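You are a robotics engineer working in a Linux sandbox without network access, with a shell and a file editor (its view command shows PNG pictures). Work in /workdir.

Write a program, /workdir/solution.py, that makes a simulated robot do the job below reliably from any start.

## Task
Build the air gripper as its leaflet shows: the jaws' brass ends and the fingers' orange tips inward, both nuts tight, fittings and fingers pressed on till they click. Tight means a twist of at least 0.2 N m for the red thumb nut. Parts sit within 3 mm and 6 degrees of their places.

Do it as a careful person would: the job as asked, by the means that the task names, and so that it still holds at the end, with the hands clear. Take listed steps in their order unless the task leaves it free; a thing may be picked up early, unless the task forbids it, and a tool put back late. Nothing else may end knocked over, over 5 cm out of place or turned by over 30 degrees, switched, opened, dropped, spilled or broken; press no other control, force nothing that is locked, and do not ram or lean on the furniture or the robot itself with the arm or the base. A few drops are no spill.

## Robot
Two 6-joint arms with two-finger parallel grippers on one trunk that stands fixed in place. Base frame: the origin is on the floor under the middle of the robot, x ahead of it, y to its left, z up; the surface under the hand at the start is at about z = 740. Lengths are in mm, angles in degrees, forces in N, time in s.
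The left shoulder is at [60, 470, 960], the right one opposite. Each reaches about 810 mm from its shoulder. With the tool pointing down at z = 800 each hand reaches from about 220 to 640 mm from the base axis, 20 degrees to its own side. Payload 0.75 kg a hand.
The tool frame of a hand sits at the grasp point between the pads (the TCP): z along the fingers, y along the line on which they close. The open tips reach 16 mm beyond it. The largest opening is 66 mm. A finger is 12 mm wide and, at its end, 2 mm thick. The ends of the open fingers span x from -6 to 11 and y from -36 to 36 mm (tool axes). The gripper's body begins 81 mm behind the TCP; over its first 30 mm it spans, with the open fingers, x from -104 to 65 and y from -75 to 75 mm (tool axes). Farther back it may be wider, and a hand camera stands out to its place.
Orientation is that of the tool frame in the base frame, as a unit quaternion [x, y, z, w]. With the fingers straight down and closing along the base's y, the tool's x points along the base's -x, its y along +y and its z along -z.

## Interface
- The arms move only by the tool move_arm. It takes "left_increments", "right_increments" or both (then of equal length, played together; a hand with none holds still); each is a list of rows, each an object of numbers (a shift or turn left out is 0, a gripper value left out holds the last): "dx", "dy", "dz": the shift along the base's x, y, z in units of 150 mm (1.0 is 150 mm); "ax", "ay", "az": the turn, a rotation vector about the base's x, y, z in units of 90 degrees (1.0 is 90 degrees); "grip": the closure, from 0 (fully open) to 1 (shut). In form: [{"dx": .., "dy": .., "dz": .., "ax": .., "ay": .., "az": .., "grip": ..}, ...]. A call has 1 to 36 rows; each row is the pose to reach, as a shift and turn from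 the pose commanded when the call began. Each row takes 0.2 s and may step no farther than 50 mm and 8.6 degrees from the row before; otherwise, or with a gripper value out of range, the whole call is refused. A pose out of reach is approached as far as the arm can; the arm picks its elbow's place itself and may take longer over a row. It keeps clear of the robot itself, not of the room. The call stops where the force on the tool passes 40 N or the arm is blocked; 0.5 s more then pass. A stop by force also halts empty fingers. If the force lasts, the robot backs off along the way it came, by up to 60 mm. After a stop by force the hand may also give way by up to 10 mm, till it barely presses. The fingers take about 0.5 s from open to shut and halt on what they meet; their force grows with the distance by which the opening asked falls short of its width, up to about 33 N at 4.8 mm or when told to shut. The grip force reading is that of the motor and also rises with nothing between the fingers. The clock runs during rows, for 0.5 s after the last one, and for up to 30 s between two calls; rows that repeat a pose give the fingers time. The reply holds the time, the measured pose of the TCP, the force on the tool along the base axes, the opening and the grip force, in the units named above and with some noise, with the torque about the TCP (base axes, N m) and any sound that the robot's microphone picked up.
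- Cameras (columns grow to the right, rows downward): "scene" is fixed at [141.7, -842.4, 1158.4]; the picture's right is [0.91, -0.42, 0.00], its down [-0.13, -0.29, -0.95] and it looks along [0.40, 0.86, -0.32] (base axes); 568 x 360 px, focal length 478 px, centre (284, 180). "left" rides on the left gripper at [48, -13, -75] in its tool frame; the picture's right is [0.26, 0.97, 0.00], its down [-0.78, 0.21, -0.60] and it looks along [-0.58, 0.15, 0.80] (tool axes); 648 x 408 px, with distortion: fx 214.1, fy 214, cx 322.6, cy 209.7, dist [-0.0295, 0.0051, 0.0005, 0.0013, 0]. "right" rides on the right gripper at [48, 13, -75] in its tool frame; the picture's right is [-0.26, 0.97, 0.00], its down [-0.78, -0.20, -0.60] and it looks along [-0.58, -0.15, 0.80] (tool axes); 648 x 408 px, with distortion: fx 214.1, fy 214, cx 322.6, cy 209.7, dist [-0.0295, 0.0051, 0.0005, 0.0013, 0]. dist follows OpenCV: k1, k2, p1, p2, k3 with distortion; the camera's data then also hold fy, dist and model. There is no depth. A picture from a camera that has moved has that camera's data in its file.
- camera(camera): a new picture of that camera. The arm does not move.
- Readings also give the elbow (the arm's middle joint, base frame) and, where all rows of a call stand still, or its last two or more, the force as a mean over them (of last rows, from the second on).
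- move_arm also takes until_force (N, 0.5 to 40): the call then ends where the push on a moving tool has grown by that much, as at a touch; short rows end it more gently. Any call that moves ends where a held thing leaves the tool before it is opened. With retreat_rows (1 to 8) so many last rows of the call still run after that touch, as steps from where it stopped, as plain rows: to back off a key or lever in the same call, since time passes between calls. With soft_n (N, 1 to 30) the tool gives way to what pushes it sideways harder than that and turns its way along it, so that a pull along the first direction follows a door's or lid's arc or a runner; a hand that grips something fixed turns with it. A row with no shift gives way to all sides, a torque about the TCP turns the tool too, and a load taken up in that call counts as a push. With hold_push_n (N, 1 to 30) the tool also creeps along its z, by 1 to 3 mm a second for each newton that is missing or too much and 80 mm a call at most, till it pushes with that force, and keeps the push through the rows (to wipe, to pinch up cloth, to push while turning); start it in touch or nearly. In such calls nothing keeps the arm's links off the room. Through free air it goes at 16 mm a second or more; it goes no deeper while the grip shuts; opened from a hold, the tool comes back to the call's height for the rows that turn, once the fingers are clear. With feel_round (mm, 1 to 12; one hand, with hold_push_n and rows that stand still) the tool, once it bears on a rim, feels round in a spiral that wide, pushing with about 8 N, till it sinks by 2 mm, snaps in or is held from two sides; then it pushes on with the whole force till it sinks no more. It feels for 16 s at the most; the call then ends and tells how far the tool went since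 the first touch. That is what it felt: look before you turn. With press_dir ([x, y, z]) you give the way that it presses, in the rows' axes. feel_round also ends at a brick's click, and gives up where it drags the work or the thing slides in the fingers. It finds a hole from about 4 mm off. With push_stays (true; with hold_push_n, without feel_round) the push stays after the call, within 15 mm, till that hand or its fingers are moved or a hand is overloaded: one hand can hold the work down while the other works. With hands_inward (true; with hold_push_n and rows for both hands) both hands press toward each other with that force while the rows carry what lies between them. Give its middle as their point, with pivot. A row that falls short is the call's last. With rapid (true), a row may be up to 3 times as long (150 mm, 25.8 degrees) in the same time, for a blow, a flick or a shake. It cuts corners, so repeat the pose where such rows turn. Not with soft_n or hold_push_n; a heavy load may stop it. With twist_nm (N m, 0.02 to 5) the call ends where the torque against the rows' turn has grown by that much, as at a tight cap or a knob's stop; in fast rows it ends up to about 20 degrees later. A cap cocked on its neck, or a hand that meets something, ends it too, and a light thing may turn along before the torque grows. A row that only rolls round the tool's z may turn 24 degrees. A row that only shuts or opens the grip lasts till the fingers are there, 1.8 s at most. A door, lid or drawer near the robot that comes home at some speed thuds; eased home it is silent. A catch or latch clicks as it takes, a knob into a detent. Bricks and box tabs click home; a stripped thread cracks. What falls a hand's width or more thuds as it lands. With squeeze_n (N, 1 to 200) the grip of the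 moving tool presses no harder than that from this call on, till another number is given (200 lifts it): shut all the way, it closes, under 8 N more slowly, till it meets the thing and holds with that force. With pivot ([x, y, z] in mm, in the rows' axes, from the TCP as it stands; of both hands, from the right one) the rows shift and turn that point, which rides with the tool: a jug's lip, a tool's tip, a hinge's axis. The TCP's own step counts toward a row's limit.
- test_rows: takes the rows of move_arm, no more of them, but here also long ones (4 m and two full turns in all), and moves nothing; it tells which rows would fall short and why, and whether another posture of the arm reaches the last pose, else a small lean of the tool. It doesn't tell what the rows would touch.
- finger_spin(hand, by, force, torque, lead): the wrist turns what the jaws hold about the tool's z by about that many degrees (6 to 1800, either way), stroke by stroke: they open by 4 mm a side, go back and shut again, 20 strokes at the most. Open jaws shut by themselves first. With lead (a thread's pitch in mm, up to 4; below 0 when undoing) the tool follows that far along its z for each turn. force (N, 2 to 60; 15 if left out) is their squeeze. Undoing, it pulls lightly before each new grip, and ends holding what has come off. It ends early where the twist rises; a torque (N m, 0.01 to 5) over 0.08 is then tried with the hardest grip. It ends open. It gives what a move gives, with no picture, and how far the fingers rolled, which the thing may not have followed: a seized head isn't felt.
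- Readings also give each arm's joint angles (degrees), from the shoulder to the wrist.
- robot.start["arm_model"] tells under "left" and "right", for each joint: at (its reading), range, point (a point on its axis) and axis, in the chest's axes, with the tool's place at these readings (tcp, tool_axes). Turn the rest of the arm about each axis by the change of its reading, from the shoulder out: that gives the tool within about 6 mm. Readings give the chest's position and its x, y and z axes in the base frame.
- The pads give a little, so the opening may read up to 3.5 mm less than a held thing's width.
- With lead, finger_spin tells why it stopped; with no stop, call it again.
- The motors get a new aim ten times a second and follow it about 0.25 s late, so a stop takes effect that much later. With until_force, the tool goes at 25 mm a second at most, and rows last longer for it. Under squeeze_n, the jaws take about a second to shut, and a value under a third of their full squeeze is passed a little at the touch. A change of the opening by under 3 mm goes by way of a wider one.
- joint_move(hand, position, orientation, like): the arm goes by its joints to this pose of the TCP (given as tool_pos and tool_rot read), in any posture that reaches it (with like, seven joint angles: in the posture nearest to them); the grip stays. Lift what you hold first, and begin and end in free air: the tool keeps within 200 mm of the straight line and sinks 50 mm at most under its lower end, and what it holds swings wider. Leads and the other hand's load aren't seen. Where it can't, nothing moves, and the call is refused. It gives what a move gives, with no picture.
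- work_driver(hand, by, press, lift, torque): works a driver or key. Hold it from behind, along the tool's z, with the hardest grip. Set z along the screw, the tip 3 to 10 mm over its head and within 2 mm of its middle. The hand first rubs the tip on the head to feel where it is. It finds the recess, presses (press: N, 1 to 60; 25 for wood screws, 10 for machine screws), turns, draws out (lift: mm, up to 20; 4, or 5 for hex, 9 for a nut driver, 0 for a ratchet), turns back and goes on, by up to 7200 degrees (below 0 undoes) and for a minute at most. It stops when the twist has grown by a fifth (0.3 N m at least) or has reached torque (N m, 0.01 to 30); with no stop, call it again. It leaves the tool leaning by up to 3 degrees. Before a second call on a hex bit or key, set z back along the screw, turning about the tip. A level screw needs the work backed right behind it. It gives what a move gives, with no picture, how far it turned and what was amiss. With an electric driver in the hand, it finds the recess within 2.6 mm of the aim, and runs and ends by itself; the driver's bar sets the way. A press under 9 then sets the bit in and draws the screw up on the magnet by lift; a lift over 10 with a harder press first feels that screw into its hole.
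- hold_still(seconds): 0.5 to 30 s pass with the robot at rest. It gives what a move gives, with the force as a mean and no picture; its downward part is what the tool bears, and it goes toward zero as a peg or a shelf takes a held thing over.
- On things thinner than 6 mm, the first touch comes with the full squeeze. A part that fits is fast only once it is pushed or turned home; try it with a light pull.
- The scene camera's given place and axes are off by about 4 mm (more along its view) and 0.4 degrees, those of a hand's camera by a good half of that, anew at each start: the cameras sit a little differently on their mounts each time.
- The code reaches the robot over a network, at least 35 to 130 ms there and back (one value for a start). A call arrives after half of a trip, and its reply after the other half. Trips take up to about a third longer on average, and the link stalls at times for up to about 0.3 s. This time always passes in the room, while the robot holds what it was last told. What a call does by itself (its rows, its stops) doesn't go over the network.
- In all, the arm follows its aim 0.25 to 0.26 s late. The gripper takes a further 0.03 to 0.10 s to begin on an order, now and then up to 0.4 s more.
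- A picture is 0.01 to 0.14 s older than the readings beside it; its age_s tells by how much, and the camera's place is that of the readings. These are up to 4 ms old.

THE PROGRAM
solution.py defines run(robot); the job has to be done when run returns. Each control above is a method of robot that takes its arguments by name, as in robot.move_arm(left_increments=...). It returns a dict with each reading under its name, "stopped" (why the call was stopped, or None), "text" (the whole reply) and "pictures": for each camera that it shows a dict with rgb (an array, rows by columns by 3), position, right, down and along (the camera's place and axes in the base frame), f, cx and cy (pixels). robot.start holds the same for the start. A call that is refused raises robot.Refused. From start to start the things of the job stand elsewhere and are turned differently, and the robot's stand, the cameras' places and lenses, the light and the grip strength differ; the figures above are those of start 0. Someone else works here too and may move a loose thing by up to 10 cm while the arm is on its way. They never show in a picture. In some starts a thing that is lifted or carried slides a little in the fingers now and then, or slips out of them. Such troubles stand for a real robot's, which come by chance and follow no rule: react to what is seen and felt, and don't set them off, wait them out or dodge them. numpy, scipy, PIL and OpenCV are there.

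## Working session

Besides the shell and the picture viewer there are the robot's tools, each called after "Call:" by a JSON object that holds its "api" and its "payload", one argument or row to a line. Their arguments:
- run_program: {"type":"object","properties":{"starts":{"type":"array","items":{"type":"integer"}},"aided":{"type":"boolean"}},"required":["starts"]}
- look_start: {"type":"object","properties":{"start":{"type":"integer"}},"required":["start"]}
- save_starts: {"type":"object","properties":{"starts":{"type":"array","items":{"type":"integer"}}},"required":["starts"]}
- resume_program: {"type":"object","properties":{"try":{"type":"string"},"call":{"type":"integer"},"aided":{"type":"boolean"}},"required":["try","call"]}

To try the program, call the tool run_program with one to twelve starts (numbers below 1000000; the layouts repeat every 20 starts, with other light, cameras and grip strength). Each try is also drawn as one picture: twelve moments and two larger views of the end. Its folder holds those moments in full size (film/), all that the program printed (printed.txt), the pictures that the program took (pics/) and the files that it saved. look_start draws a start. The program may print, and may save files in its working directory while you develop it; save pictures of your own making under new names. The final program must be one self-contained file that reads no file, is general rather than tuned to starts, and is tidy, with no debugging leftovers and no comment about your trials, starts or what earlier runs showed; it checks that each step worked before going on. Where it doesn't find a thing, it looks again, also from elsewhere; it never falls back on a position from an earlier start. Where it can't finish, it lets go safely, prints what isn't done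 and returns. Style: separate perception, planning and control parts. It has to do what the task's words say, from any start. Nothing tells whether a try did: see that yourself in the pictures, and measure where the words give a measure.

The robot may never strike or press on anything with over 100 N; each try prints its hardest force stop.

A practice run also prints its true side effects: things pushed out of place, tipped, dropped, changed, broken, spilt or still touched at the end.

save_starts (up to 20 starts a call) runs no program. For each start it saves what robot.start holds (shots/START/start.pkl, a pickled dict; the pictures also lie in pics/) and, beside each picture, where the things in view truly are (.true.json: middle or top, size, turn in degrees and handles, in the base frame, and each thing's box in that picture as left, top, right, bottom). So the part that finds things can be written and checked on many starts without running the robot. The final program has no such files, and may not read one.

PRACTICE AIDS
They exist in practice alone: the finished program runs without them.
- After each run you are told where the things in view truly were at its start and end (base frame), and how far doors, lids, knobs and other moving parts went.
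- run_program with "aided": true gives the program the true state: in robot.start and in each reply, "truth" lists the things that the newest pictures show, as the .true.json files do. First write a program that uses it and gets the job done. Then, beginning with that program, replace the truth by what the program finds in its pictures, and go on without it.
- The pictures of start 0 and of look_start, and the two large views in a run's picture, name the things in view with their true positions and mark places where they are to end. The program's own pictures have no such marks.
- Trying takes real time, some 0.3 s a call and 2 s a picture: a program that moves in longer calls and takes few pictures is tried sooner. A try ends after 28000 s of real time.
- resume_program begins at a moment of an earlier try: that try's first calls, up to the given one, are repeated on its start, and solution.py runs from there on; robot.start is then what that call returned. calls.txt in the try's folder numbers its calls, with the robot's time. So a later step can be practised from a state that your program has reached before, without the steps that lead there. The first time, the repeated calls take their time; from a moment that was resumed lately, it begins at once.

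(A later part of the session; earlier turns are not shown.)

```bash
cd /workdir; cat src/f_world.py
```

```text
# ======================================================================================
# Perception: the things on the table
# ======================================================================================

FARTHEST_STRAY = 220.0
MAP_CELL = 2.0
MAP_X, MAP_Y = np.arange(230, 830, MAP_CELL), np.arange(-480, 330, MAP_CELL)


class Thing:
    """One thing. Its place is in the frame of the hand that holds it or the board it stands in, else of the base."""

    def __init__(self, kind, estimator):
        self.kind = kind
        self.place = estimator.add(np.eye(4), np.zeros(6))
        self.holder = None
        self.nest = None
        self.seat = None
        self.known = self.met = self.sought = self.staged = self.may_wait = False
        self.hints, self.shunned = [], []
        self.misses = 0
        self.support = 0.0  # dev

    def linked(self):
        if self.holder:
            return self.holder.tool() @ self.place.linked()
        return self.nest.linked() @ self.place.linked() if self.nest else self.place.linked()

    @property
    def pose(self):
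        return self.linked().pose if self.holder or self.nest else self.place.value

    @property
    def loose(self):
        return bool(self.kind.keys) and not (self.kind.fixed or self.holder or self.nest or self.seat)

    def slack(self, scale=1.0):
        """How it may have shifted unnoticed."""
        if self.holder:
            return spread_matrix(scale * np.array([1.0, 0.3, 1.5, 1.5, 3.0, 0.0 if self.kind.round else 1.5]))
        return self.kind.play(self.pose, 1.2 * scale, 40 / self.kind.radius * scale)


class View:
    """A picture of a hand's camera, without what the hand's own fingers hide."""

    def __init__(self, shot, hand):
        self.hand, self.picture = hand, Picture(shot)
        hand.move_to(told_pose(shot) @ inverse(hand.told_mount))
        self.seen, self.missed = set(), set()

    def mask_fingers(self):
        to_camera = inverse(self.hand.mount.value)
        hulls = [apply(to_camera, points) for hull in (FINGER_BLADE, FINGER_KNUCKLE)
                 for points in both_fingers(hull, self.hand.width)]
        self.picture.cover(hulls, 2)

    def from_above(self, image, z):
        """The image as it lies on the level z."""
        grid = np.stack(np.broadcast_arrays(MAP_X[:, None], MAP_Y[None, :], z), -1)
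        points = apply(inverse(self.hand.camera().pose), grid)
        pixels = self.picture.project(points)
        usable = self.picture.is_free(pixels) & (points[..., 2] > 0.45 * np.linalg.norm(points, axis=-1))
        return sample(image, pixels) * usable


def patches(top_view, size, count):
    """The places, with their yaws, where a map holds patches of that size."""
    width, length = size
    reach = int(0.5 * np.hypot(width, length) / MAP_CELL) + 6
    x, y = np.meshgrid(*[np.arange(-reach, reach + 1) * MAP_CELL] * 2, indexing="ij")
    yaws = np.arange(-90, 90, 360 / reach) if max(size) > 40 else np.zeros(1)
    responses = []
    for yaw in np.radians(yaws):
        outside = np.maximum(np.abs(x * np.cos(yaw) + y * np.sin(yaw)) - width / 2,
                             np.abs(y * np.cos(yaw) - x * np.sin(yaw)) - length / 2)
        inside, ring = outside <= 0, (outside > 3) & (outside < 11)
        kernel = (inside / inside.sum() - 0.8 * ring / ring.sum()).astype(np.float32)
        responses.append(cv2.filter2D(top_view.astype(np.float32), -1, kernel, borderType=cv2.BORDER_CONSTANT))
    best, turned = np.max(responses, 0), np.argmax(responses, 0)
    peaks = np.argwhere((best == ndimage.maximum_filter(best, max(7, int(min(size) / MAP_CELL)))) & (best > 0.12))
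    peaks = sorted(peaks, key=lambda peak: -best[tuple(peak)])[:count]
    return [(MAP_X[i], MAP_Y[j], yaws[turned[i, j]]) for i, j in peaks]


class World:
    """What is known of the hands and the things, kept up to date from pictures."""

    def __init__(self, start):
        self.filter = Filter()
        self.hands = {side: Hand(start, side, self.filter) for side in ("left", "right")}
        self.things = [Thing(kind, self.filter) for name, kind in KINDS.items() for _ in range(1 + (name in PAIRS))]
        self.bearers = self.one("board"), self.one("rest")
        self.body_votes = 0.0

    def all(self, name):
        return [thing for thing in self.things if thing.kind.name == name]

    def one(self, name):
        return self.all(name)[0]

    def known(self, *but):
        return [thing for thing in self.things if thing.known and thing not in but]

    def held_by(self, hand):
        return next((thing for thing in self.things if thing.holder is hand), None)

    def take_in(self, shot, side, *but):
        """Updates everything that a picture shows, and returns the view."""
        view = View(shot, self.hands[side])
        self.calibrate(view)
        view.mask_fingers()
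        for thing in self.known(*but):
            if not thing.holder and thing.kind.shape.rows:
                self.observe(view, thing)
        nested = {thing for thing in self.things if thing.nest}
        if nested & view.missed and not nested & view.seen:
            view.missed.add(self.one("board"))
        for thing in self.known():
            if thing in view.missed and thing.loose:
                self.find(view, thing.kind.name, thorough=True)
                if thing.misses > 2:
                    self.lose(thing)
        return view

    def calibrate(self, view):
        """Finds how the camera sits on its mount from the edges of the open fingers."""
        hand = view.hand
        if hand.calibrations >= 6 or hand.width < 25 or self.held_by(hand):
            return
        seen, shape = Linked(np.eye(4)).seen_from(hand.mount.linked()), finger_outline(hand.width)
        covariance = self.filter.spread(seen) + spread_matrix((0.5, 0.5, 0.5, 0.05, 0.05, 0.05))
        start = search(view.picture, shape, seen.pose, covariance, most=4000)[1]
        match = Match(view.picture, shape, seen.pose, covariance, start, noise=0.5)
        if match.support > 0.45:
            self.absorb(seen, match)
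            hand.calibrations += 1

    def absorb(self, seen, match):
        step = gap(match.pose, seen.pose)
        self.filter.update(seen, match.information, match.pull + match.information @ step,
                           match.floor + np.diag(np.square(0.05 * step)))

    def screens(self, camera, kind, place, *but):
        """The other things that may stand between the camera and a thing of that kind, in the camera's frame."""
        back = inverse(camera)
        middle = apply(back @ place, kind.middle)
        found = []
        for other in self.known(*but):
            at = back @ other.pose
            centre = apply(at, other.kind.middle)
            share = np.clip(centre @ middle / (middle @ middle), 0, 1)
            if np.linalg.norm(centre - share * middle) < other.kind.radius + kind.radius:
                found.append((other.kind.shape, at))
        return found

    def match(self, view, thing, slack):
        """Fits a thing near where it is believed to be; returns its linked pose in the camera too."""
        camera = view.hand.camera()
        seen = thing.linked().seen_from(camera)
        axes = thing.holder.tool().pose[:3, :3] if thing.holder else np.eye(3)
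        into_camera = both_turned(camera.pose[:3, :3].T @ axes)
        covariance = self.filter.spread(seen) + into_camera @ slack @ into_camera.T
        screens = self.screens(camera.pose, thing.kind, thing.pose, thing)
        start = search(view.picture, thing.kind.shape, seen.pose, covariance, screens)[1]
        return seen, Match(view.picture, thing.kind.shape, seen.pose, covariance, start, screens)

    def rise(self, view, thing):
        """How far a thing that is guided sideways stands above its place, or None if it isn't seen."""
        seen, match = self.match(view, thing, spread_matrix((0.5, 0.5, 4.0, 1.0, 1.0, 0.0)))
        note("rise", thing.kind.name, round(match.support, 2), gap(view.hand.camera().pose @ match.pose, thing.pose))  # dev
        if match.support < thing.kind.least_support(thing.pose):
            return None
        return (view.hand.camera().pose @ match.pose)[2, 3] - thing.pose[2, 3]

    def observe(self, view, thing, scales=(1.0,)):
        """Looks for a thing where it should be and learns from it. Tells whether it was there.

        A search at a wider scale counts only if it fits clearly better.
        """
        options = [(scale, *self.match(view, thing, thing.slack(scale))) for scale in scales]
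        scale, seen, match = max(options, key=lambda option: option[2].support - 0.05 * option[0])
        if match.support < thing.kind.least_support(thing.pose):
            if match.share > 0.6 and match.expected > 25:
                thing.misses += 1
                view.missed.add(thing)
            return False
        step = gap(match.pose, seen.pose)
        if step @ np.linalg.solve(self.filter.spread(seen) + match.covariance + match.floor, step) > 12:
            if thing.kind.fixed:
                self.filter.loosen(view.hand.drift, spread_matrix(Hand.DRIFT))
            else:
                self.filter.loosen(thing.place, thing.slack(scale))
        self.absorb(seen, match)
        thing.misses = 0
        thing.support = match.support  # dev
        view.seen.add(thing)
        return True

    def take_up(self, thing, hand, spin, point, grasp):
        """The pads have closed on a point of the thing: they centre it and square it to themselves."""
        ideal = inverse(grasp) @ pose(point)
        pinch = (thing.linked() @ Linked(upright(0, 0, 0, spin) @ pose(point))).seen_from(hand.tool())
        kept = np.array([1.0, 0, 1, 0, 1, 0])
        pinch = Linked(nudged(ideal, kept * gap(pinch.pose, ideal)), kept[:, None] * pinch.slope)
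        held = pinch @ Linked(pose(-point))
        carry = carry_over(held.pose[:3, 3] - pinch.pose[:3, 3])
        self.filter.assign(thing.place, held, carry @ spread_matrix((0.4, 0.4, 0.5, 1.5, 1.5, 1.0)) @ carry.T)
        if thing.nest:
            self.filter.loosen(thing.nest.place, thing.nest.slack())
        thing.holder, thing.nest, thing.misses = hand, None, 0

    def put_down(self, thing, place, shift):
        """The thing has been let go and should rest at the pose, give or take a level shift."""
        thing.holder, thing.misses = None, 0
        self.filter.assign(thing.place, Linked(place), thing.kind.play(place, shift, 30 * shift / thing.kind.radius))

    def lose(self, thing, *hints):
        """The thing isn't where it was believed to be. The hints are poses where it may have ended."""
        note("LOST", thing.kind.name, thing.pose[:3, 3])  # dev
        self.filter.assign(thing.place, Linked(thing.pose), np.zeros((6, 6)))
        thing.holder = thing.nest = thing.seat = None
        thing.known = thing.sought = False
        thing.hints = list(hints)

    def doubt(self, thing):
        """What was taken for the thing may be something else, and the thing may be anywhere."""
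        thing.shunned += [thing.pose] * thing.known
        thing.met = False
        self.lose(thing)

    def unexplained(self, view):
        """A mask of the picture without the known things, except for those that others stand on."""
        mask = np.ones(view.picture.free.shape, np.float32)
        back = inverse(view.hand.camera().pose)
        for thing in self.known(*self.bearers):
            for _, corners in thing.kind.shape.solids:
                points = apply(back @ thing.pose, corners)
                if points[:, 2].min() > 5:
                    hull = cv2.convexHull(np.round(view.picture.project(points)).astype(np.int32))
                    cv2.fillConvexPoly(mask, hull, 0)
                    cv2.polylines(mask, [hull], True, 0, 3)
        return mask

    def on_board(self, x, y):
        board = self.one("board")
        return board.known and (np.abs(apply(inverse(board.pose), (x, y, 0))) < board.kind.corners.max(0))[:2].all()

    def guesses(self, view, kind, thorough):
        """Groups of poses, one group for each patch of the picture that might belong to such a thing."""
        mask = self.unexplained(view)
        small = len(kind.rests) > 1
        rests, levels = (kind.rests, kind.levels + (BOARD_TOP,) * small) if thorough else (kind.rests[:1], kind.levels[:1])
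        for rest, level, (stuff, spot, size) in itertools.product(rests, levels, kind.keys):
            spot = apply(rest, spot)
            height = TABLE_Z + level + spot[2]
            top_view = view.from_above(view.picture.stuff(stuff) * mask, height)
            for x, y, yaw in patches(top_view, size, 5 if small else 3):
                if not small:
                    yaws = [yaw, yaw + 180][:3 - len(kind.turns)]
                elif self.on_board(x, y) != (level == BOARD_TOP):
                    continue
                else:
                    yaws = [0] if kind.round and abs(rest[2, 2]) > 0.9 else range(0, 360, 20)
                yield [upright(x, y, height, yaw) @ pose(-spot) @ rest for yaw in yaws]

    def nests_for(self, name):
        board = self.one("board")
        return [board.pose @ spun(angle) @ pose(nest)
                for nest in NESTS.get(name, ()) for angle in board.kind.turns if board.known]

    def trial(self, view, kind, places):
        """The best match among some rough poses at one height, as (merit, match, resting pose)."""
        camera = view.hand.camera()
        rough = kind.play(places[0], 2.5 + 0.04 * kind.radius, 4.0 if kind.radius > 40 else 6.0, camera.pose[:3, :3].T)
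        screens = self.screens(camera.pose, kind, places[0])
        starts = []
        for place in places:
            seen = Linked(place).seen_from(camera)
            covariance = self.filter.spread(seen)
            keep_depth = np.outer(*[np.r_[unit(seen.pose[:3, 3]), 0, 0, 0]] * 2)
            keep_depth[3:, 3:] = np.eye(3)
            covariance = rough + keep_depth @ covariance @ keep_depth
            starts.append((*search(view.picture, kind.shape, seen.pose, covariance, screens, 700), covariance, place))
        starts.sort(key=lambda start: -start[0])
        match, rest = max(((Match(view.picture, kind.shape, start, covariance, start, screens), place)
                           for _, start, covariance, place in starts[:3]), key=lambda option: option[0].support)
        eye, found = camera.pose[:3, 3], camera.pose @ match.pose
        ray = found[:3, 3] - eye
        merit = match.support - 0.002 * abs(found[2, 3] - rest[2, 3]) - 0.02 * lies(rest)
        found[:3, 3] = eye + ray * (rest[2, 3] - eye[2]) / min(ray[2], -1.0)
        return merit * (match.share > 0.45), match, levelled(found, rest)

    def find(self, view, name, thorough=False):
        """Looks all over the picture for the things of a kind that aren't known or have just been missed.

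        A thorough look also expects them fallen over, on the board, in its nests or where hinted.
        """
        kind = KINDS[name]
        missing = [thing for thing in self.all(name) if not thing.known or thing in view.missed and thing.loose]
        if not missing:
            return
        hints = [*self.nests_for(name), *(hint for thing in missing for hint in thing.hints)] if thorough else []
        groups = [*self.guesses(view, kind, thorough), *([hint] for hint in hints)]
        for merit, match, place in sorted((self.trial(view, kind, group) for group in groups), key=lambda trial: -trial[0]):
            if merit < kind.least_merit(place) or any(apart(place, other) < 25 for thing in missing for other in thing.shunned):
                continue
            middle = apply(place, kind.middle)
            taken = any(np.linalg.norm(middle - apply(other.pose, other.kind.middle)) < min(other.kind.radius, 15)
                        for other in self.known(*missing, *self.bearers))
            near = [thing for thing in missing if not thing.met or apart(thing.pose, place) < FARTHEST_STRAY]
            if near and not taken:
                thing = min(near, key=lambda thing: apart(thing.pose, place))
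                missing.remove(thing)
                self.admit(view, thing, match, place)
                if thorough: note("FOUND", name, thing.known, round(merit, 2), thing.pose[:3, 3], round(yaw_of(thing.pose)), round(tilt_of(thing.pose)))  # dev

    def admit(self, view, thing, match, place):
        """Enters a thing that was just found resting at a pose."""
        before = thing.pose
        self.filter.assign(thing.place, Linked(place), thing.kind.play(place, 30.0, 15.0))
        self.absorb(thing.linked().seen_from(view.hand.camera()), match)
        view.missed.discard(thing)
        thing.known, thing.may_wait = self.observe(view, thing), False
        thing.staged &= apart(before, place) < 25
        if thing.kind.name == "board":
            if thing.met and thing.pose[:3, 0] @ before[:3, 0] < 0:
                self.turn_round(thing)
            elif thing.known and not thing.met:
                self.fill_nests(view)
        if thing.kind.name == "cover" and thing.known and not thing.met:
            self.put_down(self.one("rest"), levelled(thing.pose, upright(0, 0, TABLE_Z)), 0.0)
            self.one("rest").known = True
        thing.met |= thing.known

    def turn_round(self, thing):
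        self.filter.assign(thing.place, thing.linked() @ Linked(spun(180)), np.zeros((6, 6)))

    def find_body(self, view):
        """The body looks much the same when turned half round; it is taken as the pictures so far fit best."""
        body = self.one("body")
        self.find(view, "body")
        if body.known:
            matches = []
            for _ in range(2):
                matches.append(self.match(view, body, body.slack())[1])
                self.turn_round(body)
            self.body_votes += (matches[0].support - matches[1].support) * min(match.expected for match in matches)
            if self.body_votes < 0:
                self.body_votes *= -1
                self.turn_round(body)

    def find_leaflet(self, view):
        """Looks for the leaflet behind the body."""
        leaflet, body = self.one("leaflet"), self.one("body")
        if leaflet.known or not body.known:
            return
        camera = view.hand.camera().pose
        covariance = spread_matrix((18, 18, 0.5, 0.1, 0.1, 2), camera[:3, :3].T)
        matches = []
        for x, y in itertools.product((120, 180, 240), (-60, 0, 60, 120)):
            place = body.pose @ pose((x, y, 0))
            screens = self.screens(camera, leaflet.kind, place)
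            start = search(view.picture, leaflet.kind.shape, inverse(camera) @ place, covariance, screens, 600)[1]
            matches.append(Match(view.picture, leaflet.kind.shape, start, covariance, start, screens))
        best = max(matches, key=lambda match: match.support * match.expected)
        if best.support > 0.5:
            self.admit(view, leaflet, best, levelled(camera @ best.pose, body.pose))

    def fill_nests(self, view):
        """Enters the small parts at their nests in the board, which is turned so that their colours agree."""
        board = self.one("board")
        nests = [(KINDS[name], nest) for name, places in NESTS.items() for nest in places]

        def agreement(place):
            back = inverse(view.hand.camera().pose) @ place
            pixels = view.picture.project(apply(back, [np.add(nest, kind.keys[0][1]) for kind, nest in nests]))
            return sum(sample(cv2.blur(view.picture.stuff(kind.keys[0][0]), (7, 7)), pixel[None])[0]
                       for (kind, _), pixel in zip(nests, pixels))

        if agreement(board.pose @ spun(180)) > agreement(board.pose):
            self.turn_round(board)
        for name, places in NESTS.items():
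            for thing, nest in zip(self.all(name), places):
                self.filter.assign(thing.place, Linked(pose(nest)), spread_matrix((0.5, 0.5, 0.3, 0.3, 0.3, 0)))
                thing.nest, thing.known, thing.met = board, True, True
        for name in NESTS:
            for thing in self.all(name):
                self.observe(view, thing)
```

```bash
cd /workdir; cat src/g_planning.py
```

```text
# ======================================================================================
# Planning: room, reach and ways
# ======================================================================================

DOWN = np.diag([-1.0, 1.0, -1.0])
PINCH = np.array([PAD_X, 0.0, 13.0])
LEAST_SLACK, EASY_SLACK = 10.0, 38.0
LEAST_ELBOW_RISE = 51.0
STAND_EDGE, STAND_BERTH = np.array([171.0, 794.0]), 38.0
HAND_BOXES = {
    "rail": ((-27, 27), (-76, 76), (-112, -80)),
    "camera": ((25, 65), (-27, 27), (-93, -67)),
    "bracket": ((-112, -27), (-28, 28), (-137, -90)),
    "wrist": ((-38, 38), (-38, 38), (-235, -112)),
}


def tool_pose(pinch, yaw=0.0, lean=0.0):
    """The tool with its pads at a point, turned about the vertical, then leaning about the line they close on."""
    rotation = turn((0, 0, yaw)) @ turn((0, -lean, 0)) @ DOWN
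    return pose(pinch - rotation @ PINCH, rotation)


class Hull:
    """A convex piece of the hand or its load, in the tool's frame, that is to keep a margin."""

    def __init__(self, points, margin=0.0):
        self.points, self.margin = np.asarray(points, float), margin
        self.planes = np.unique(ConvexHull(self.points).equations.round(4), axis=0)


@functools.cache
def hand_hulls(width):
    hulls = [Hull(list(itertools.product(*box)), 5.0) for box in HAND_BOXES.values()]
    for shape, margin in ((FINGER_BLADE, 0.0), (FINGER_KNUCKLE, 2.0)):
        hulls += [Hull(points, margin) for points in both_fingers(shape, width)]
    return hulls


@functools.cache
def wire_points(kind):
    """Points along all edges of a kind's solids."""
    points = []
    for _, corners in kind.shape.solids:
        lower, upper = np.split(corners[::max(1, len(corners) // 24)], 2)
        for starts, ends in ((lower, upper), (lower, np.roll(lower, 1, 0)), (upper, np.roll(upper, 1, 0))):
            for start, end in zip(starts, ends):
                points.append(np.linspace(start, end, int(np.linalg.norm(end - start) / 4) + 2))
    return np.concatenate(points)


class Room:
    """The table, the things on it and the robot's stand, as obstacles."""

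    FAR = 40.0

    def __init__(self, placed, floor):
        """placed lists (kind, pose)."""
        self.floor = floor
        self.points = np.concatenate([apply(place, wire_points(kind)) for kind, place in placed] + [np.zeros((0, 3))])
        shape = Shape()
        for kind, place in placed:
            shape.include(kind.shape, place, edges=False)
        self.planes = [planes for planes, _ in shape.solids]
        self.low = np.array([corners.min(0) for _, corners in shape.solids]).reshape(-1, 3) - self.FAR
        self.high = np.array([corners.max(0) for _, corners in shape.solids]).reshape(-1, 3) + self.FAR

    def clearance(self, tool, hulls):
        """About the smallest distance between the hulls and the obstacles."""
        corners = apply(tool, np.concatenate([hull.points for hull in hulls]))
        margins = np.concatenate([np.full(len(hull.points), hull.margin) for hull in hulls])
        off_stand = np.linalg.norm(np.maximum(corners[:, ::2] - STAND_EDGE, 0), axis=1) - STAND_BERTH
        least = min(self.FAR, (corners[:, 2] - self.floor - margins).min(), (off_stand - margins).min())
        near = ((corners[:, None] > self.low) & (corners[:, None] < self.high)).all(2)
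        for index in np.flatnonzero(near.any(0)):
            planes, chosen = self.planes[index], near[:, index]
            least = min(least, ((corners[chosen] @ planes[:, :3].T - planes[:, 3]).max(1) - margins[chosen]).min())
        within = ((self.points > corners.min(0) - self.FAR) & (self.points < corners.max(0) + self.FAR)).all(1)
        points = apply(inverse(tool), self.points[within])
        for hull in hulls if len(points) else ():
            least = min(least, (points @ hull.planes[:, :3].T + hull.planes[:, 3]).max(1).min() - hull.margin)
        return least


def strain(linkage, tool):
    """What a pose of the tool asks of an arm; infinite where it can't be taken."""
    slack = linkage.slack(tool)
    if slack < LEAST_SLACK:
        return np.inf
    stretch = 0.04 * max(EASY_SLACK - slack, 0) ** 2 + 6 * max(LEAST_SLACK + 6 - slack, 0)
    twist, pitch, roll = np.abs(linkage.wrist_angles(tool))
    if twist > 80 or not 14 < pitch < 115 or roll > 163 or linkage.elbow(tool)[2] - linkage.shoulder[2] < LEAST_ELBOW_RISE:
        return np.inf
    return stretch + 0.1 * twist + 0.05 * roll + 0.3 * max(roll - 110, 0) + 0.5 * max(30 - pitch, 0)


def within_reach(linkage, tool, slack=LEAST_SLACK):
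    """The pose, drawn toward the shoulder on its level as far as it must be."""
    line = linkage.wrist(tool) - linkage.shoulder
    span = linkage.upper_arm + linkage.forearm - slack
    excess = np.linalg.norm(line[:2]) - np.sqrt(max(span ** 2 - line[2] ** 2, 0))
    return pose(tool[:3, 3] - max(excess, 0) * unit(line * (1, 1, 0)), tool[:3, :3])


def blend(linkage, start, end, share):
    """A pose between two others, on a way that keeps the wrist's roll within its range."""
    along = unit((1 - share) * start[:3, 2] + share * end[:3, 2])
    position = (1 - share) * start[:3, 3] + share * end[:3, 3]
    swing = np.cross(start[:3, 2], along)
    tool = pose(position, turn(unit(swing) * np.degrees(np.arcsin(np.linalg.norm(swing)))) @ start[:3, :3])
    roll = (1 - share) * linkage.wrist_angles(start)[2] + share * linkage.wrist_angles(end)[2]
    return pose(position, turn(along * (roll - linkage.wrist_angles(tool)[2])) @ tool[:3, :3])


def leg(linkage, start, end, first=12.0, last=12.0, fastest=42.0):
    """Poses from one to another whose steps, in mm, grow from the first and shrink to the last."""
    step = gap(end, start)
    roll = abs(linkage.wrist_angles(end)[2] - linkage.wrist_angles(start)[2])
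    swing = np.degrees(np.arccos(np.clip(start[:3, 2] @ end[:3, 2], -1, 1)))
    length = max(np.linalg.norm(step[:3]), 5.5 * max(np.linalg.norm(step[3:]), np.hypot(roll, swing)), 1e-3)
    marks = [0.0]
    while marks[-1] < length:
        marks.append(marks[-1] + min(fastest, first + 0.7 * marks[-1], last + 0.4 * (length - marks[-1])))
    if np.linalg.norm(step[3:]) < 10 and roll < 90:
        return [nudged(start, step * mark / marks[-1]) for mark in marks[1:]]
    return [blend(linkage, start, end, mark / marks[-1]) for mark in marks[1:-1]] + [end]


def way(linkage, room, hulls, start, goal):
    """Poses that lead clear of the room from the start to the goal and come down on it from above.

    They keep away from the stretched arm, which is slow to follow.
    """
    near_goal = within_reach(linkage, raised(goal, 12))
    best = (-np.inf, None)
    for height in (0, 810, 845, 880, 915, 950, 1000):
        over_start = within_reach(linkage, raised(start, max(height - start[2, 3], 0)), 28.0)
        over_goal = within_reach(linkage, raised(goal, max(height - goal[2, 3], 28)), 28.0)
        rise = leg(linkage, start, over_start, 14, 25) if height > start[2, 3] else []
        across = leg(linkage, over_start if rise else start, over_goal, 25, 20)
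        across = [within_reach(linkage, tool, 22.0) for tool in across]
        fall = leg(linkage, over_goal, near_goal, 16, 7) + leg(linkage, near_goal, goal, 6, 4)
        margin = min(room.clearance(raised(tool, -8), hulls) for tool in across)
        best = max(best, (margin, rise + across + fall), key=lambda option: option[0])
        if margin > 14:
            break
    return best[1]


# ======================================================================================
# Planning: grasps and seats
# ======================================================================================

class Hold:
    """A way to pinch a thing: the point on it, the turn of the hand about its z and its width there.

    A skewed hold meets a square part on its edges, which is a last resort for reaching it. A slanted
    hold, for a fallen part, closes at an angle to its cross-section; the part may turn in it.
    """

    def __init__(self, point, yaw, width, for_seat=True, slant=0):
        self.point, self.width = np.array(point, float), width
        self.frame = pose(point, turn((0, 0, yaw)) @ turn((slant, 0, 0)))
        self.skewed = yaw % 90 != 0 or slant % 90 != 0
        self.for_seat = for_seat and not self.skewed
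        self.least_width = 5.0 if slant else width - 4.5

    def grasp(self, lean):
        """The tool's pose in the thing's frame."""
        return self.frame @ tool_pose(np.zeros(3), 0, lean)


@functools.cache
def slanted_holds(kind):
    holds = []
    for yaw, slant, sense in itertools.product((0,) if kind.round else (0, 90), (90, 25, 45, 65, 115, 135, 155), (1, -1)):
        hold = Hold((0, 0, kind.middle[2]), yaw, 0.0, slant=sense * slant)
        points = apply(inverse(hold.frame), wire_points(kind))
        hold.width = 2 * np.abs(points[np.abs(points[:, 2]) < 10, 1]).max()
        holds += [hold] * bool(hold.width < OPEN_WIDTH - 12)
    return holds


HOLDS = {
    "fitting": [Hold((0, 0, 20), 0, 14)],
    "sensor": [Hold((0, 0, 31), 0, 13)],
    "piston": [Hold((0, 0, 19), 0, 12)],
    "guide": [Hold((0, 0, 8), 90, 48)],
    "jaw": [Hold((0, 0, 21), yaw + skew, 13 if skew else 12) for skew in (0, -20, 20) for yaw in (0, 90, 180, 270)],
    "cover": [Hold((0, 0, 3), 90, 48)],
    "nut": [Hold((-2, 0, 19), 0, 25)],
    "finger": [*(Hold((0, 0, 36), yaw + skew, 21 if skew else 18.5) for skew in (0, -15, 15) for yaw in (90, 270)),
               *(Hold((0, 5.6, 42), yaw, 30, for_seat=False) for yaw in (0, 180))],
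}
GRASP_PLAY, RELEASE_PLAY = 16.0, 8.0
MAT_GRAZE, MOST_LEAN = 2.5, 62.0
EASY_COST, AWKWARD_COST, SKEW_COST = 40.0, 90.0, 30.0
STAGES = {"left": (330, -50), "right": (400, -240)}
ARC_STEP, ARC_SLACK = 8, 26.0
THREAD_LENGTH, THREAD_PITCH = 7.4, 1.25


class Seat:
    """Where a part belongs: on which thing and where on it.

    Its guidance begins at depth above that place. The hand brings it down to the height short, from
    where it falls or is screwed home. mouth is the height of the first over the second.
    """

    def __init__(self, name, base, place, depth, short=0.0, clicks=False):
        self.name, self.base, self.place = name, base, place
        self.mouth, self.short, self.clicks = depth - short, short, clicks
        self.threaded = name == "nut"
        self.part, self.done = None, False

    @property
    def pose(self):
        base = self.base.part or self.base if isinstance(self.base, Seat) else self.base
        return base.pose @ self.place


def seats_in_order(body):
    """The leaflet's steps."""
    fittings = [Seat("fitting", body, pose((x, y, z - 11)), 11, clicks=True) for x, y, z in PORTS[::-1]]
    sensors = [Seat("sensor", body, pose((x, y, z - 20)), 20) for x, y, z in SENSOR_HOLES[::-1]]
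    piston = Seat("piston", body, pose((0, 0, BLOCK_TOP - 20)), 20, short=7)
    guide = Seat("guide", body, pose((0, 0, BLOCK_TOP)), STUD_TOP - BLOCK_TOP)
    jaws = [Seat("jaw", guide, upright(0, side * 23.5, 4, 90 + 90 * side), 12) for side in (1, -1)]
    cover = Seat("cover", body, pose((0, 0, BLOCK_TOP + GUIDE_HEIGHT)), 19)
    nuts = [Seat("nut", body, pose((0, side * STUD_Y, BLOCK_TOP + GUIDE_HEIGHT + COVER_HEIGHT)), 9, short=THREAD_LENGTH)
            for side in (-1, 1)]
    fingers = [Seat("finger", jaw, pose((0, 0, 18)), 13, clicks=True) for jaw in jaws]
    return [*fittings, *sensors, piston, guide, *jaws, cover, *nuts, *fingers]


class Plan:
    """One carrying of a thing: by which hand, held how, taken under which of its turns, and to what pose."""

    def __init__(self, side, thing, hold, lean, spin, goal, cost):
        self.side, self.thing, self.hold, self.lean = side, thing, hold, lean
        self.spin, self.goal, self.cost = spin, goal, cost
        self.grasp = hold.grasp(lean)
        self.seat = None

    @property
    def end(self):
        """The thing's pose at its goal, as it is known now."""
        return raised(self.seat.pose, self.seat.short) @ self.goal if self.seat else self.goal

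    @property
    def put(self):
        """The tool's pose that brings the thing there, as it sits in the hand now."""
        return self.end @ inverse(self.thing.place.value)

    def clearing(self, place):
        """How far the hand has to rise for its tips to be clear above the thing at a pose."""
        return ((self.thing.kind.corners - self.hold.point) @ place[2, :3]).max() + 8

    @property
    def take(self):
        """The tool's pose at the thing, as it is known now."""
        return self.thing.pose @ spun(self.spin) @ self.grasp


def cheapest(plans):
    return min(filter(None, plans), key=lambda plan: plan.cost, default=None)


class Planner:
    """Chooses grasps that serve both where a thing is and where it has to go.

    foreseen are seats that count as filled. failed are poses of the tool that led to a setback.
    """

    def __init__(self, world, foreseen=()):
        self.world = world
        self.foreseen = [(KINDS[seat.name], seat.pose) for seat in foreseen]
        self.failed = []

    def room(self, *but, also=(), floor=TABLE_Z - MAT_GRAZE):
        placed = [(thing.kind, thing.pose) for thing in self.world.known(*but) if not thing.holder]
        return Room([*placed, *self.foreseen, *also], floor)

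    def effort(self, side, tool, rise):
        """The cost of a pose at which the hand takes or leaves a thing, and above which it must be able to rise."""
        linkage = self.world.hands[side].linkage
        lean, roll = 180 - tilt_of(tool), abs(np.degrees(np.arcsin(tool[2, 1])))
        if lean > MOST_LEAN or roll > 20 or linkage.slack(raised(tool, rise)) < LEAST_SLACK:
            return np.inf
        failures = sum(np.abs(gap(tool, other)).max() < 7 for other in self.failed)
        return strain(linkage, tool) + 0.5 * lean + roll + 25 * failures

    def best_turn(self, side, room, places, grasp, opening, rise):
        """Among poses of a thing, the cost and index of the one that a hand serves best with that grasp."""
        tools = [place @ grasp for place in places]
        costs = [self.effort(side, tool, rise) for tool in tools]
        best = (np.inf, None)
        for index in np.argsort(costs):
            if costs[index] >= best[0]:
                break
            clearance = min(room.clearance(raised(tools[index], height), hand_hulls(opening)) for height in (0, rise / 2))
            if clearance > 1.5:
                best = min(best, (costs[index] + 3 * max(5 - clearance, 0), index), key=lambda option: option[0])
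        return best

    def carry(self, side, thing, start, goals, depth, holds, leans):
        """The best plan for one hand to take the thing from a pose to one of the goal poses, or None."""
        room, room_there = self.room(thing, also=[(thing.kind, start)]), self.room(thing)
        starts = [start @ spun(angle) for angle in thing.kind.turns]
        best = None
        for lean, hold in itertools.product(sorted(leans, key=abs), holds):
            extra = SKEW_COST * hold.skewed
            if best and best.cost <= extra + abs(lean) * (not lies(start)):
                continue
            grasp = hold.grasp(lean)
            take, spin = self.best_turn(side, room, starts, grasp, min(hold.width + GRASP_PLAY, OPEN_WIDTH), 25)
            if spin is None:
                continue
            put, goal = self.best_turn(side, room_there, goals, grasp, hold.width + RELEASE_PLAY, depth + 15)
            if goal is not None and (not best or take + put + extra < best.cost):
                best = Plan(side, thing, hold, lean, thing.kind.turns[spin], goals[goal], take + put + extra)
        return best

    def to_seat(self, thing, seat):
        goals = [raised(seat.pose, seat.short) @ spun(angle) for angle in thing.kind.turns]
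        holds = [hold for hold in HOLDS[seat.name] if hold.for_seat]
        leans = range(0 if seat.threaded else -28, 29, 4)
        plan = self.carry("right", thing, thing.pose, goals, seat.mouth, holds, leans)
        if plan:
            plan.seat, plan.goal = seat, inverse(raised(seat.pose, seat.short)) @ plan.goal
        return plan

    def mat_goals(self, side, thing, rest):
        """Poses for the thing, so resting, on a place of the mat that has room round it and suits the right hand."""
        points = self.room(thing).points
        spots = np.array(list(itertools.product(range(290, 461, 10), range(-380, 61, 10))), float)
        free = cKDTree(points[:, :2]).query(spots)[0] - thing.kind.radius
        costs = np.linalg.norm(spots - STAGES[side], axis=1) + 4 * np.maximum(45 - free, 0) + 1000 * (free < 15)
        x, y = spots[costs.argmin()]
        step = 15 if thing.kind.round and not lies(rest) else 30
        return [upright(x, y, TABLE_Z, angle) @ rest for angle in range(-180, 180, step)]

    def stand_up(self, side, thing, start):
        """A plan that stands the thing upright where the right hand can take it to its seat.

        One that lies head down is more than the hand can turn; it is let go aslant and rights itself.
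        """
        kind, short = thing.kind, tilt_of(start) - 90
        tilts = [(short, 0), (-short, 0), (0, short), (0, -short)] if 10 < short < 30 else [(0, 0)]
        goals = [goal for tilt in tilts for goal in self.mat_goals(side, thing, kind.resting(turn((*tilt, 0))))]
        return self.carry(side, thing, start, goals, 0, HOLDS[kind.name], range(-70, 71, 5))

    def lay_ready(self, side, thing):
        """A plan that lays a fallen thing on its side in such a way that the same hand can then stand it up."""
        kind = thing.kind
        goals = [goal for rest in kind.rests if 60 < tilt_of(rest) < 120 for goal in self.mat_goals(side, thing, rest)]
        sequels = [self.stand_up(side, thing, goal) for goal in goals]
        goals = [goal for goal, sequel in zip(goals, sequels) if sequel and sequel.cost < AWKWARD_COST]
        return self.carry(side, thing, thing.pose, goals, 0, HOLDS[kind.name] + slanted_holds(kind), range(-175, 181, 5))

    def to_mat(self, thing):
        plan = cheapest(self.stand_up(side, thing, thing.pose) for side in STAGES)
        if not lies(thing.pose) or plan and (plan.cost < AWKWARD_COST or thing.staged):
            return plan
        return cheapest([plan, self.lay_ready("right", thing) or self.lay_ready("left", thing)])

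    def next_move(self, thing, seat):
        """Straight to the seat where that is easy, else by way of the mat."""
        direct = self.to_seat(thing, seat)
        if direct and (direct.cost < EASY_COST or thing.staged):
            return direct
        return self.to_mat(thing) or direct

    def early_move(self, thing, seats):
        """A plan that fetches a thing to the mat if the seats, once filled, would make it harder to reach."""
        now, later = self.to_mat(thing), Planner(self.world, seats).to_mat(thing)
        return now if now and (not later or later.cost > now.cost + 3) else None

    def suits(self, plan):
        """Whether the hand can still finish a plan, with the thing as it now sits in the fingers."""
        opening = plan.hold.width + RELEASE_PLAY
        return (np.isfinite(strain(self.world.hands[plan.side].linkage, plan.put))
                and self.room().clearance(plan.put, hand_hulls(opening)) > -1.5)

    def divert(self, plan):
        """Changes a plan so that the held thing goes to the mat: upright if the hand can, else as it hangs."""
        thing, grasp = plan.thing, inverse(plan.thing.place.value)
        for rest in (thing.kind.rests[0], thing.kind.resting(thing.pose[:3, :3])):
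            goals = self.mat_goals(plan.side, thing, rest)
            index = self.best_turn(plan.side, self.room(), goals, grasp, plan.hold.width + RELEASE_PLAY, 15)[1]
            if index is not None:
                break
        plan.seat, plan.goal = None, goals[len(goals) // 2 if index is None else index]

    def arc(self, tool, axis, sense, most):
        """Poses, one at least, by which the right hand swings about an upright axis as far as it easily can."""
        hand, tools = self.world.hands["right"], []
        for angle in np.arange(ARC_STEP, most + 1, ARC_STEP):
            swung = about(axis, (0, 0, sense * angle)) @ tool
            read = hand.read_for(swung)
            if tools and (strain(hand.linkage, read) > 30 or hand.linkage.slack(read) < ARC_SLACK):
                break
            tools.append(swung)
        return tools

    def winding_grasp(self, seat, height, stroke, depth):
        """The hand, that much deeper than usual, at a nut that high over its seat, wound back for a clockwise stroke."""
        axis = raised(seat.pose, height)[:3, 3]
        outward = heading(axis - self.world.hands["right"].linkage.shoulder)
        options = []
        for lean in range(0, 29, 2):
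            middle = pose(axis) @ spun(outward) @ tool_pose(HOLDS["nut"][0].point, 0, lean) @ pose((0, 0, depth))
            tools = self.arc(middle, axis, 1, stroke / 2)
            options.append((2 * ARC_STEP * len(tools) / stroke - lean / 100, tools[-1]))
        return max(options, key=lambda option: option[0])[1]
```

```bash
cd /workdir; cat src/h_control.py
```

```text
# ======================================================================================
# Control: one arm
# ======================================================================================

ROW_UNITS = np.array([150.0, 150, 150, 90, 90, 90])
ROW_KEYS = ("dx", "dy", "dz", "ax", "ay", "az")
MOST_ROWS = 34
FRICTION_LAG = np.array([0.1, 1.0, 0.3, 0.22, 0.12, 0.12])
JOINT_GIVE = np.array([1.0, 1.0, 1.0, 3.0, 3.0, 3.0])


class Setback(Exception):
    """A step didn't go as planned; it may be tried again."""


class Arm:
    """Moves a hand to true poses.

    Friction keeps each joint behind its order by a small angle, in the direction it last turned. The
    order leads by that angle, so that the tool goes straight even where a joint turns round. aim is the
    reading that the present order should give in free air. twist is the torque that the wrist feels
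    against a clockwise turn.
    """

    def __init__(self, robot, hand):
        self.robot, self.hand, self.side = robot, hand, hand.side
        self.aim = hand.read
        self.lead = np.zeros(6)
        self.reply = robot.start  # dev
        self.twist = 0.0
        self.opening = OPEN_WIDTH
        self.clicked = False

    @property
    def tool(self):
        return self.hand.true_for(self.hand.read)

    @property  # dev
    def force(self):  # dev
        return np.array(self.reply[f"{self.side}_ft_force"])  # dev

    def take_in(self, reply):
        self.reply = reply  # dev
        for sound in re.findall("snap|click|pop", reply.get("heard") or ""):
            self.clicked = sound != "pop"
        self.hand.move_to(read_pose(reply, self.side))
        self.hand.width = reply[f"{self.side}_grip_width"]
        self.twist = -self.hand.read[:3, 2] @ reply[f"{self.side}_torque"]
        return reply

    def order(self, aim, lead):
        """The shoulder's friction grows with the reach."""
        linkage = self.hand.linkage
        reach = np.linalg.norm((linkage.wrist(aim) - linkage.shoulder)[:2])
        return linkage.bent(aim, lead * FRICTION_LAG * (1, 0.3 + reach / 800, 1, 1, 1, 1))

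    def leading(self, aims, keep_lead):
        """Rows for the aims, as (order, aim, lead); a step that is too long for one row takes several."""
        rows = [(self.order(self.aim, self.lead), self.aim, self.lead)]
        for aim in aims:
            last_order, last_aim, last_lead = rows[-1]
            turned = np.linalg.solve(self.hand.linkage.slopes(aim), gap(aim, last_aim))
            lead = last_lead if keep_lead else np.clip(last_lead + turned / 0.04, -1, 1)
            step = gap(self.order(aim, lead), last_order)
            count = int(max(np.linalg.norm(step[:3]) / 48, np.linalg.norm(step[3:]) / 8.4)) + 1
            rows += [(nudged(last_order, step * k / count), nudged(last_aim, gap(aim, last_aim) * k / count),
                      last_lead + (lead - last_lead) * k / count) for k in range(1, count + 1)]
        return rows[1:]

    def play(self, aims, opening=None, keep_lead=False, **options):
        """Runs through the aims, in as many calls as it takes. Returns False if the twist asked for stopped it."""
        if opening is not None:
            self.opening = float(np.clip(opening, 0, OPEN_WIDTH))
        rows = self.leading(aims, keep_lead)
        while rows:
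            start = self.order(self.aim, self.lead)
            steps = [gap(order, start) for order, _, _ in rows[:MOST_ROWS]]
            increments = [dict(zip(ROW_KEYS, (step / ROW_UNITS).tolist()), grip=1 - self.opening / OPEN_WIDTH)
                          for step in itertools.takewhile(lambda step: np.linalg.norm(step[3:]) < 165, steps)]
            try:
                reply = self.take_in(self.robot.move_arm(**{f"{self.side}_increments": increments}, **options))
            except self.robot.Refused as refusal:
                raise Setback(refusal) from refusal
            _, self.aim, self.lead = rows[len(increments) - 1]
            del rows[:len(increments)]
            if reply["stopped"]:
                self.lead = np.zeros(6)
                self.settle()
                if "torque grew" in reply["stopped"]:
                    return False
                raise Setback(reply["stopped"])
        return True

    def settle(self):
        """Takes the reading as the aim; right only where the tool hangs free."""
        self.aim = self.hand.read

    def ease(self):
        """Takes most of the push off, but never pulls: the order still leads the way it last went."""
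        self.play([self.hand.read], keep_lead=True)

    def follow(self, tools, opening=None, **options):
        """Runs through true poses, after the fingers have gone to the opening if one is given."""
        aims = [self.aim] * (opening is not None) + [self.hand.read_for(tool) for tool in tools]
        return self.play(aims, opening, **options)

    def glide(self, tool, pace):
        """Goes straight to a true pose, by about pace mm a row."""
        step = gap(self.hand.read_for(tool), self.aim)
        count = int(max(np.linalg.norm(step[:3]) / pace, np.linalg.norm(step[3:]) / min(0.5 * pace, 8))) + 1
        self.play([nudged(self.aim, step * (k + 1) / count) for k in range(count)])

    def press(self, tool, depth):
        """Orders a pose that far below where the tool is held up, such that the soft joints push it straight down."""
        rises = self.hand.linkage.slopes(tool)[2]
        angles = JOINT_GIVE * rises
        self.glide(self.hand.linkage.bent(tool, -depth * angles / (rises @ angles)), 3.0)

    def approach(self, tool, pace=4.0):
        """Glides through free air."""
        self.glide(tool, pace)
        self.settle()

    def travel(self, room, goal, hulls, opening=None):
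        tools = way(self.hand.linkage, room, hulls, self.hand.true_for(self.aim), goal)
        self.play([self.hand.read_for(tool) for tool in tools], opening)
        self.settle()

    def lift(self, height):
        """Rises as far as it is let; the step after it finds out what is amiss."""
        with contextlib.suppress(Setback):
            self.approach(within_reach(self.hand.linkage, raised(self.tool, height), 7.0), 6.0)

    def set_opening(self, opening):
        self.play([self.aim], opening)
```

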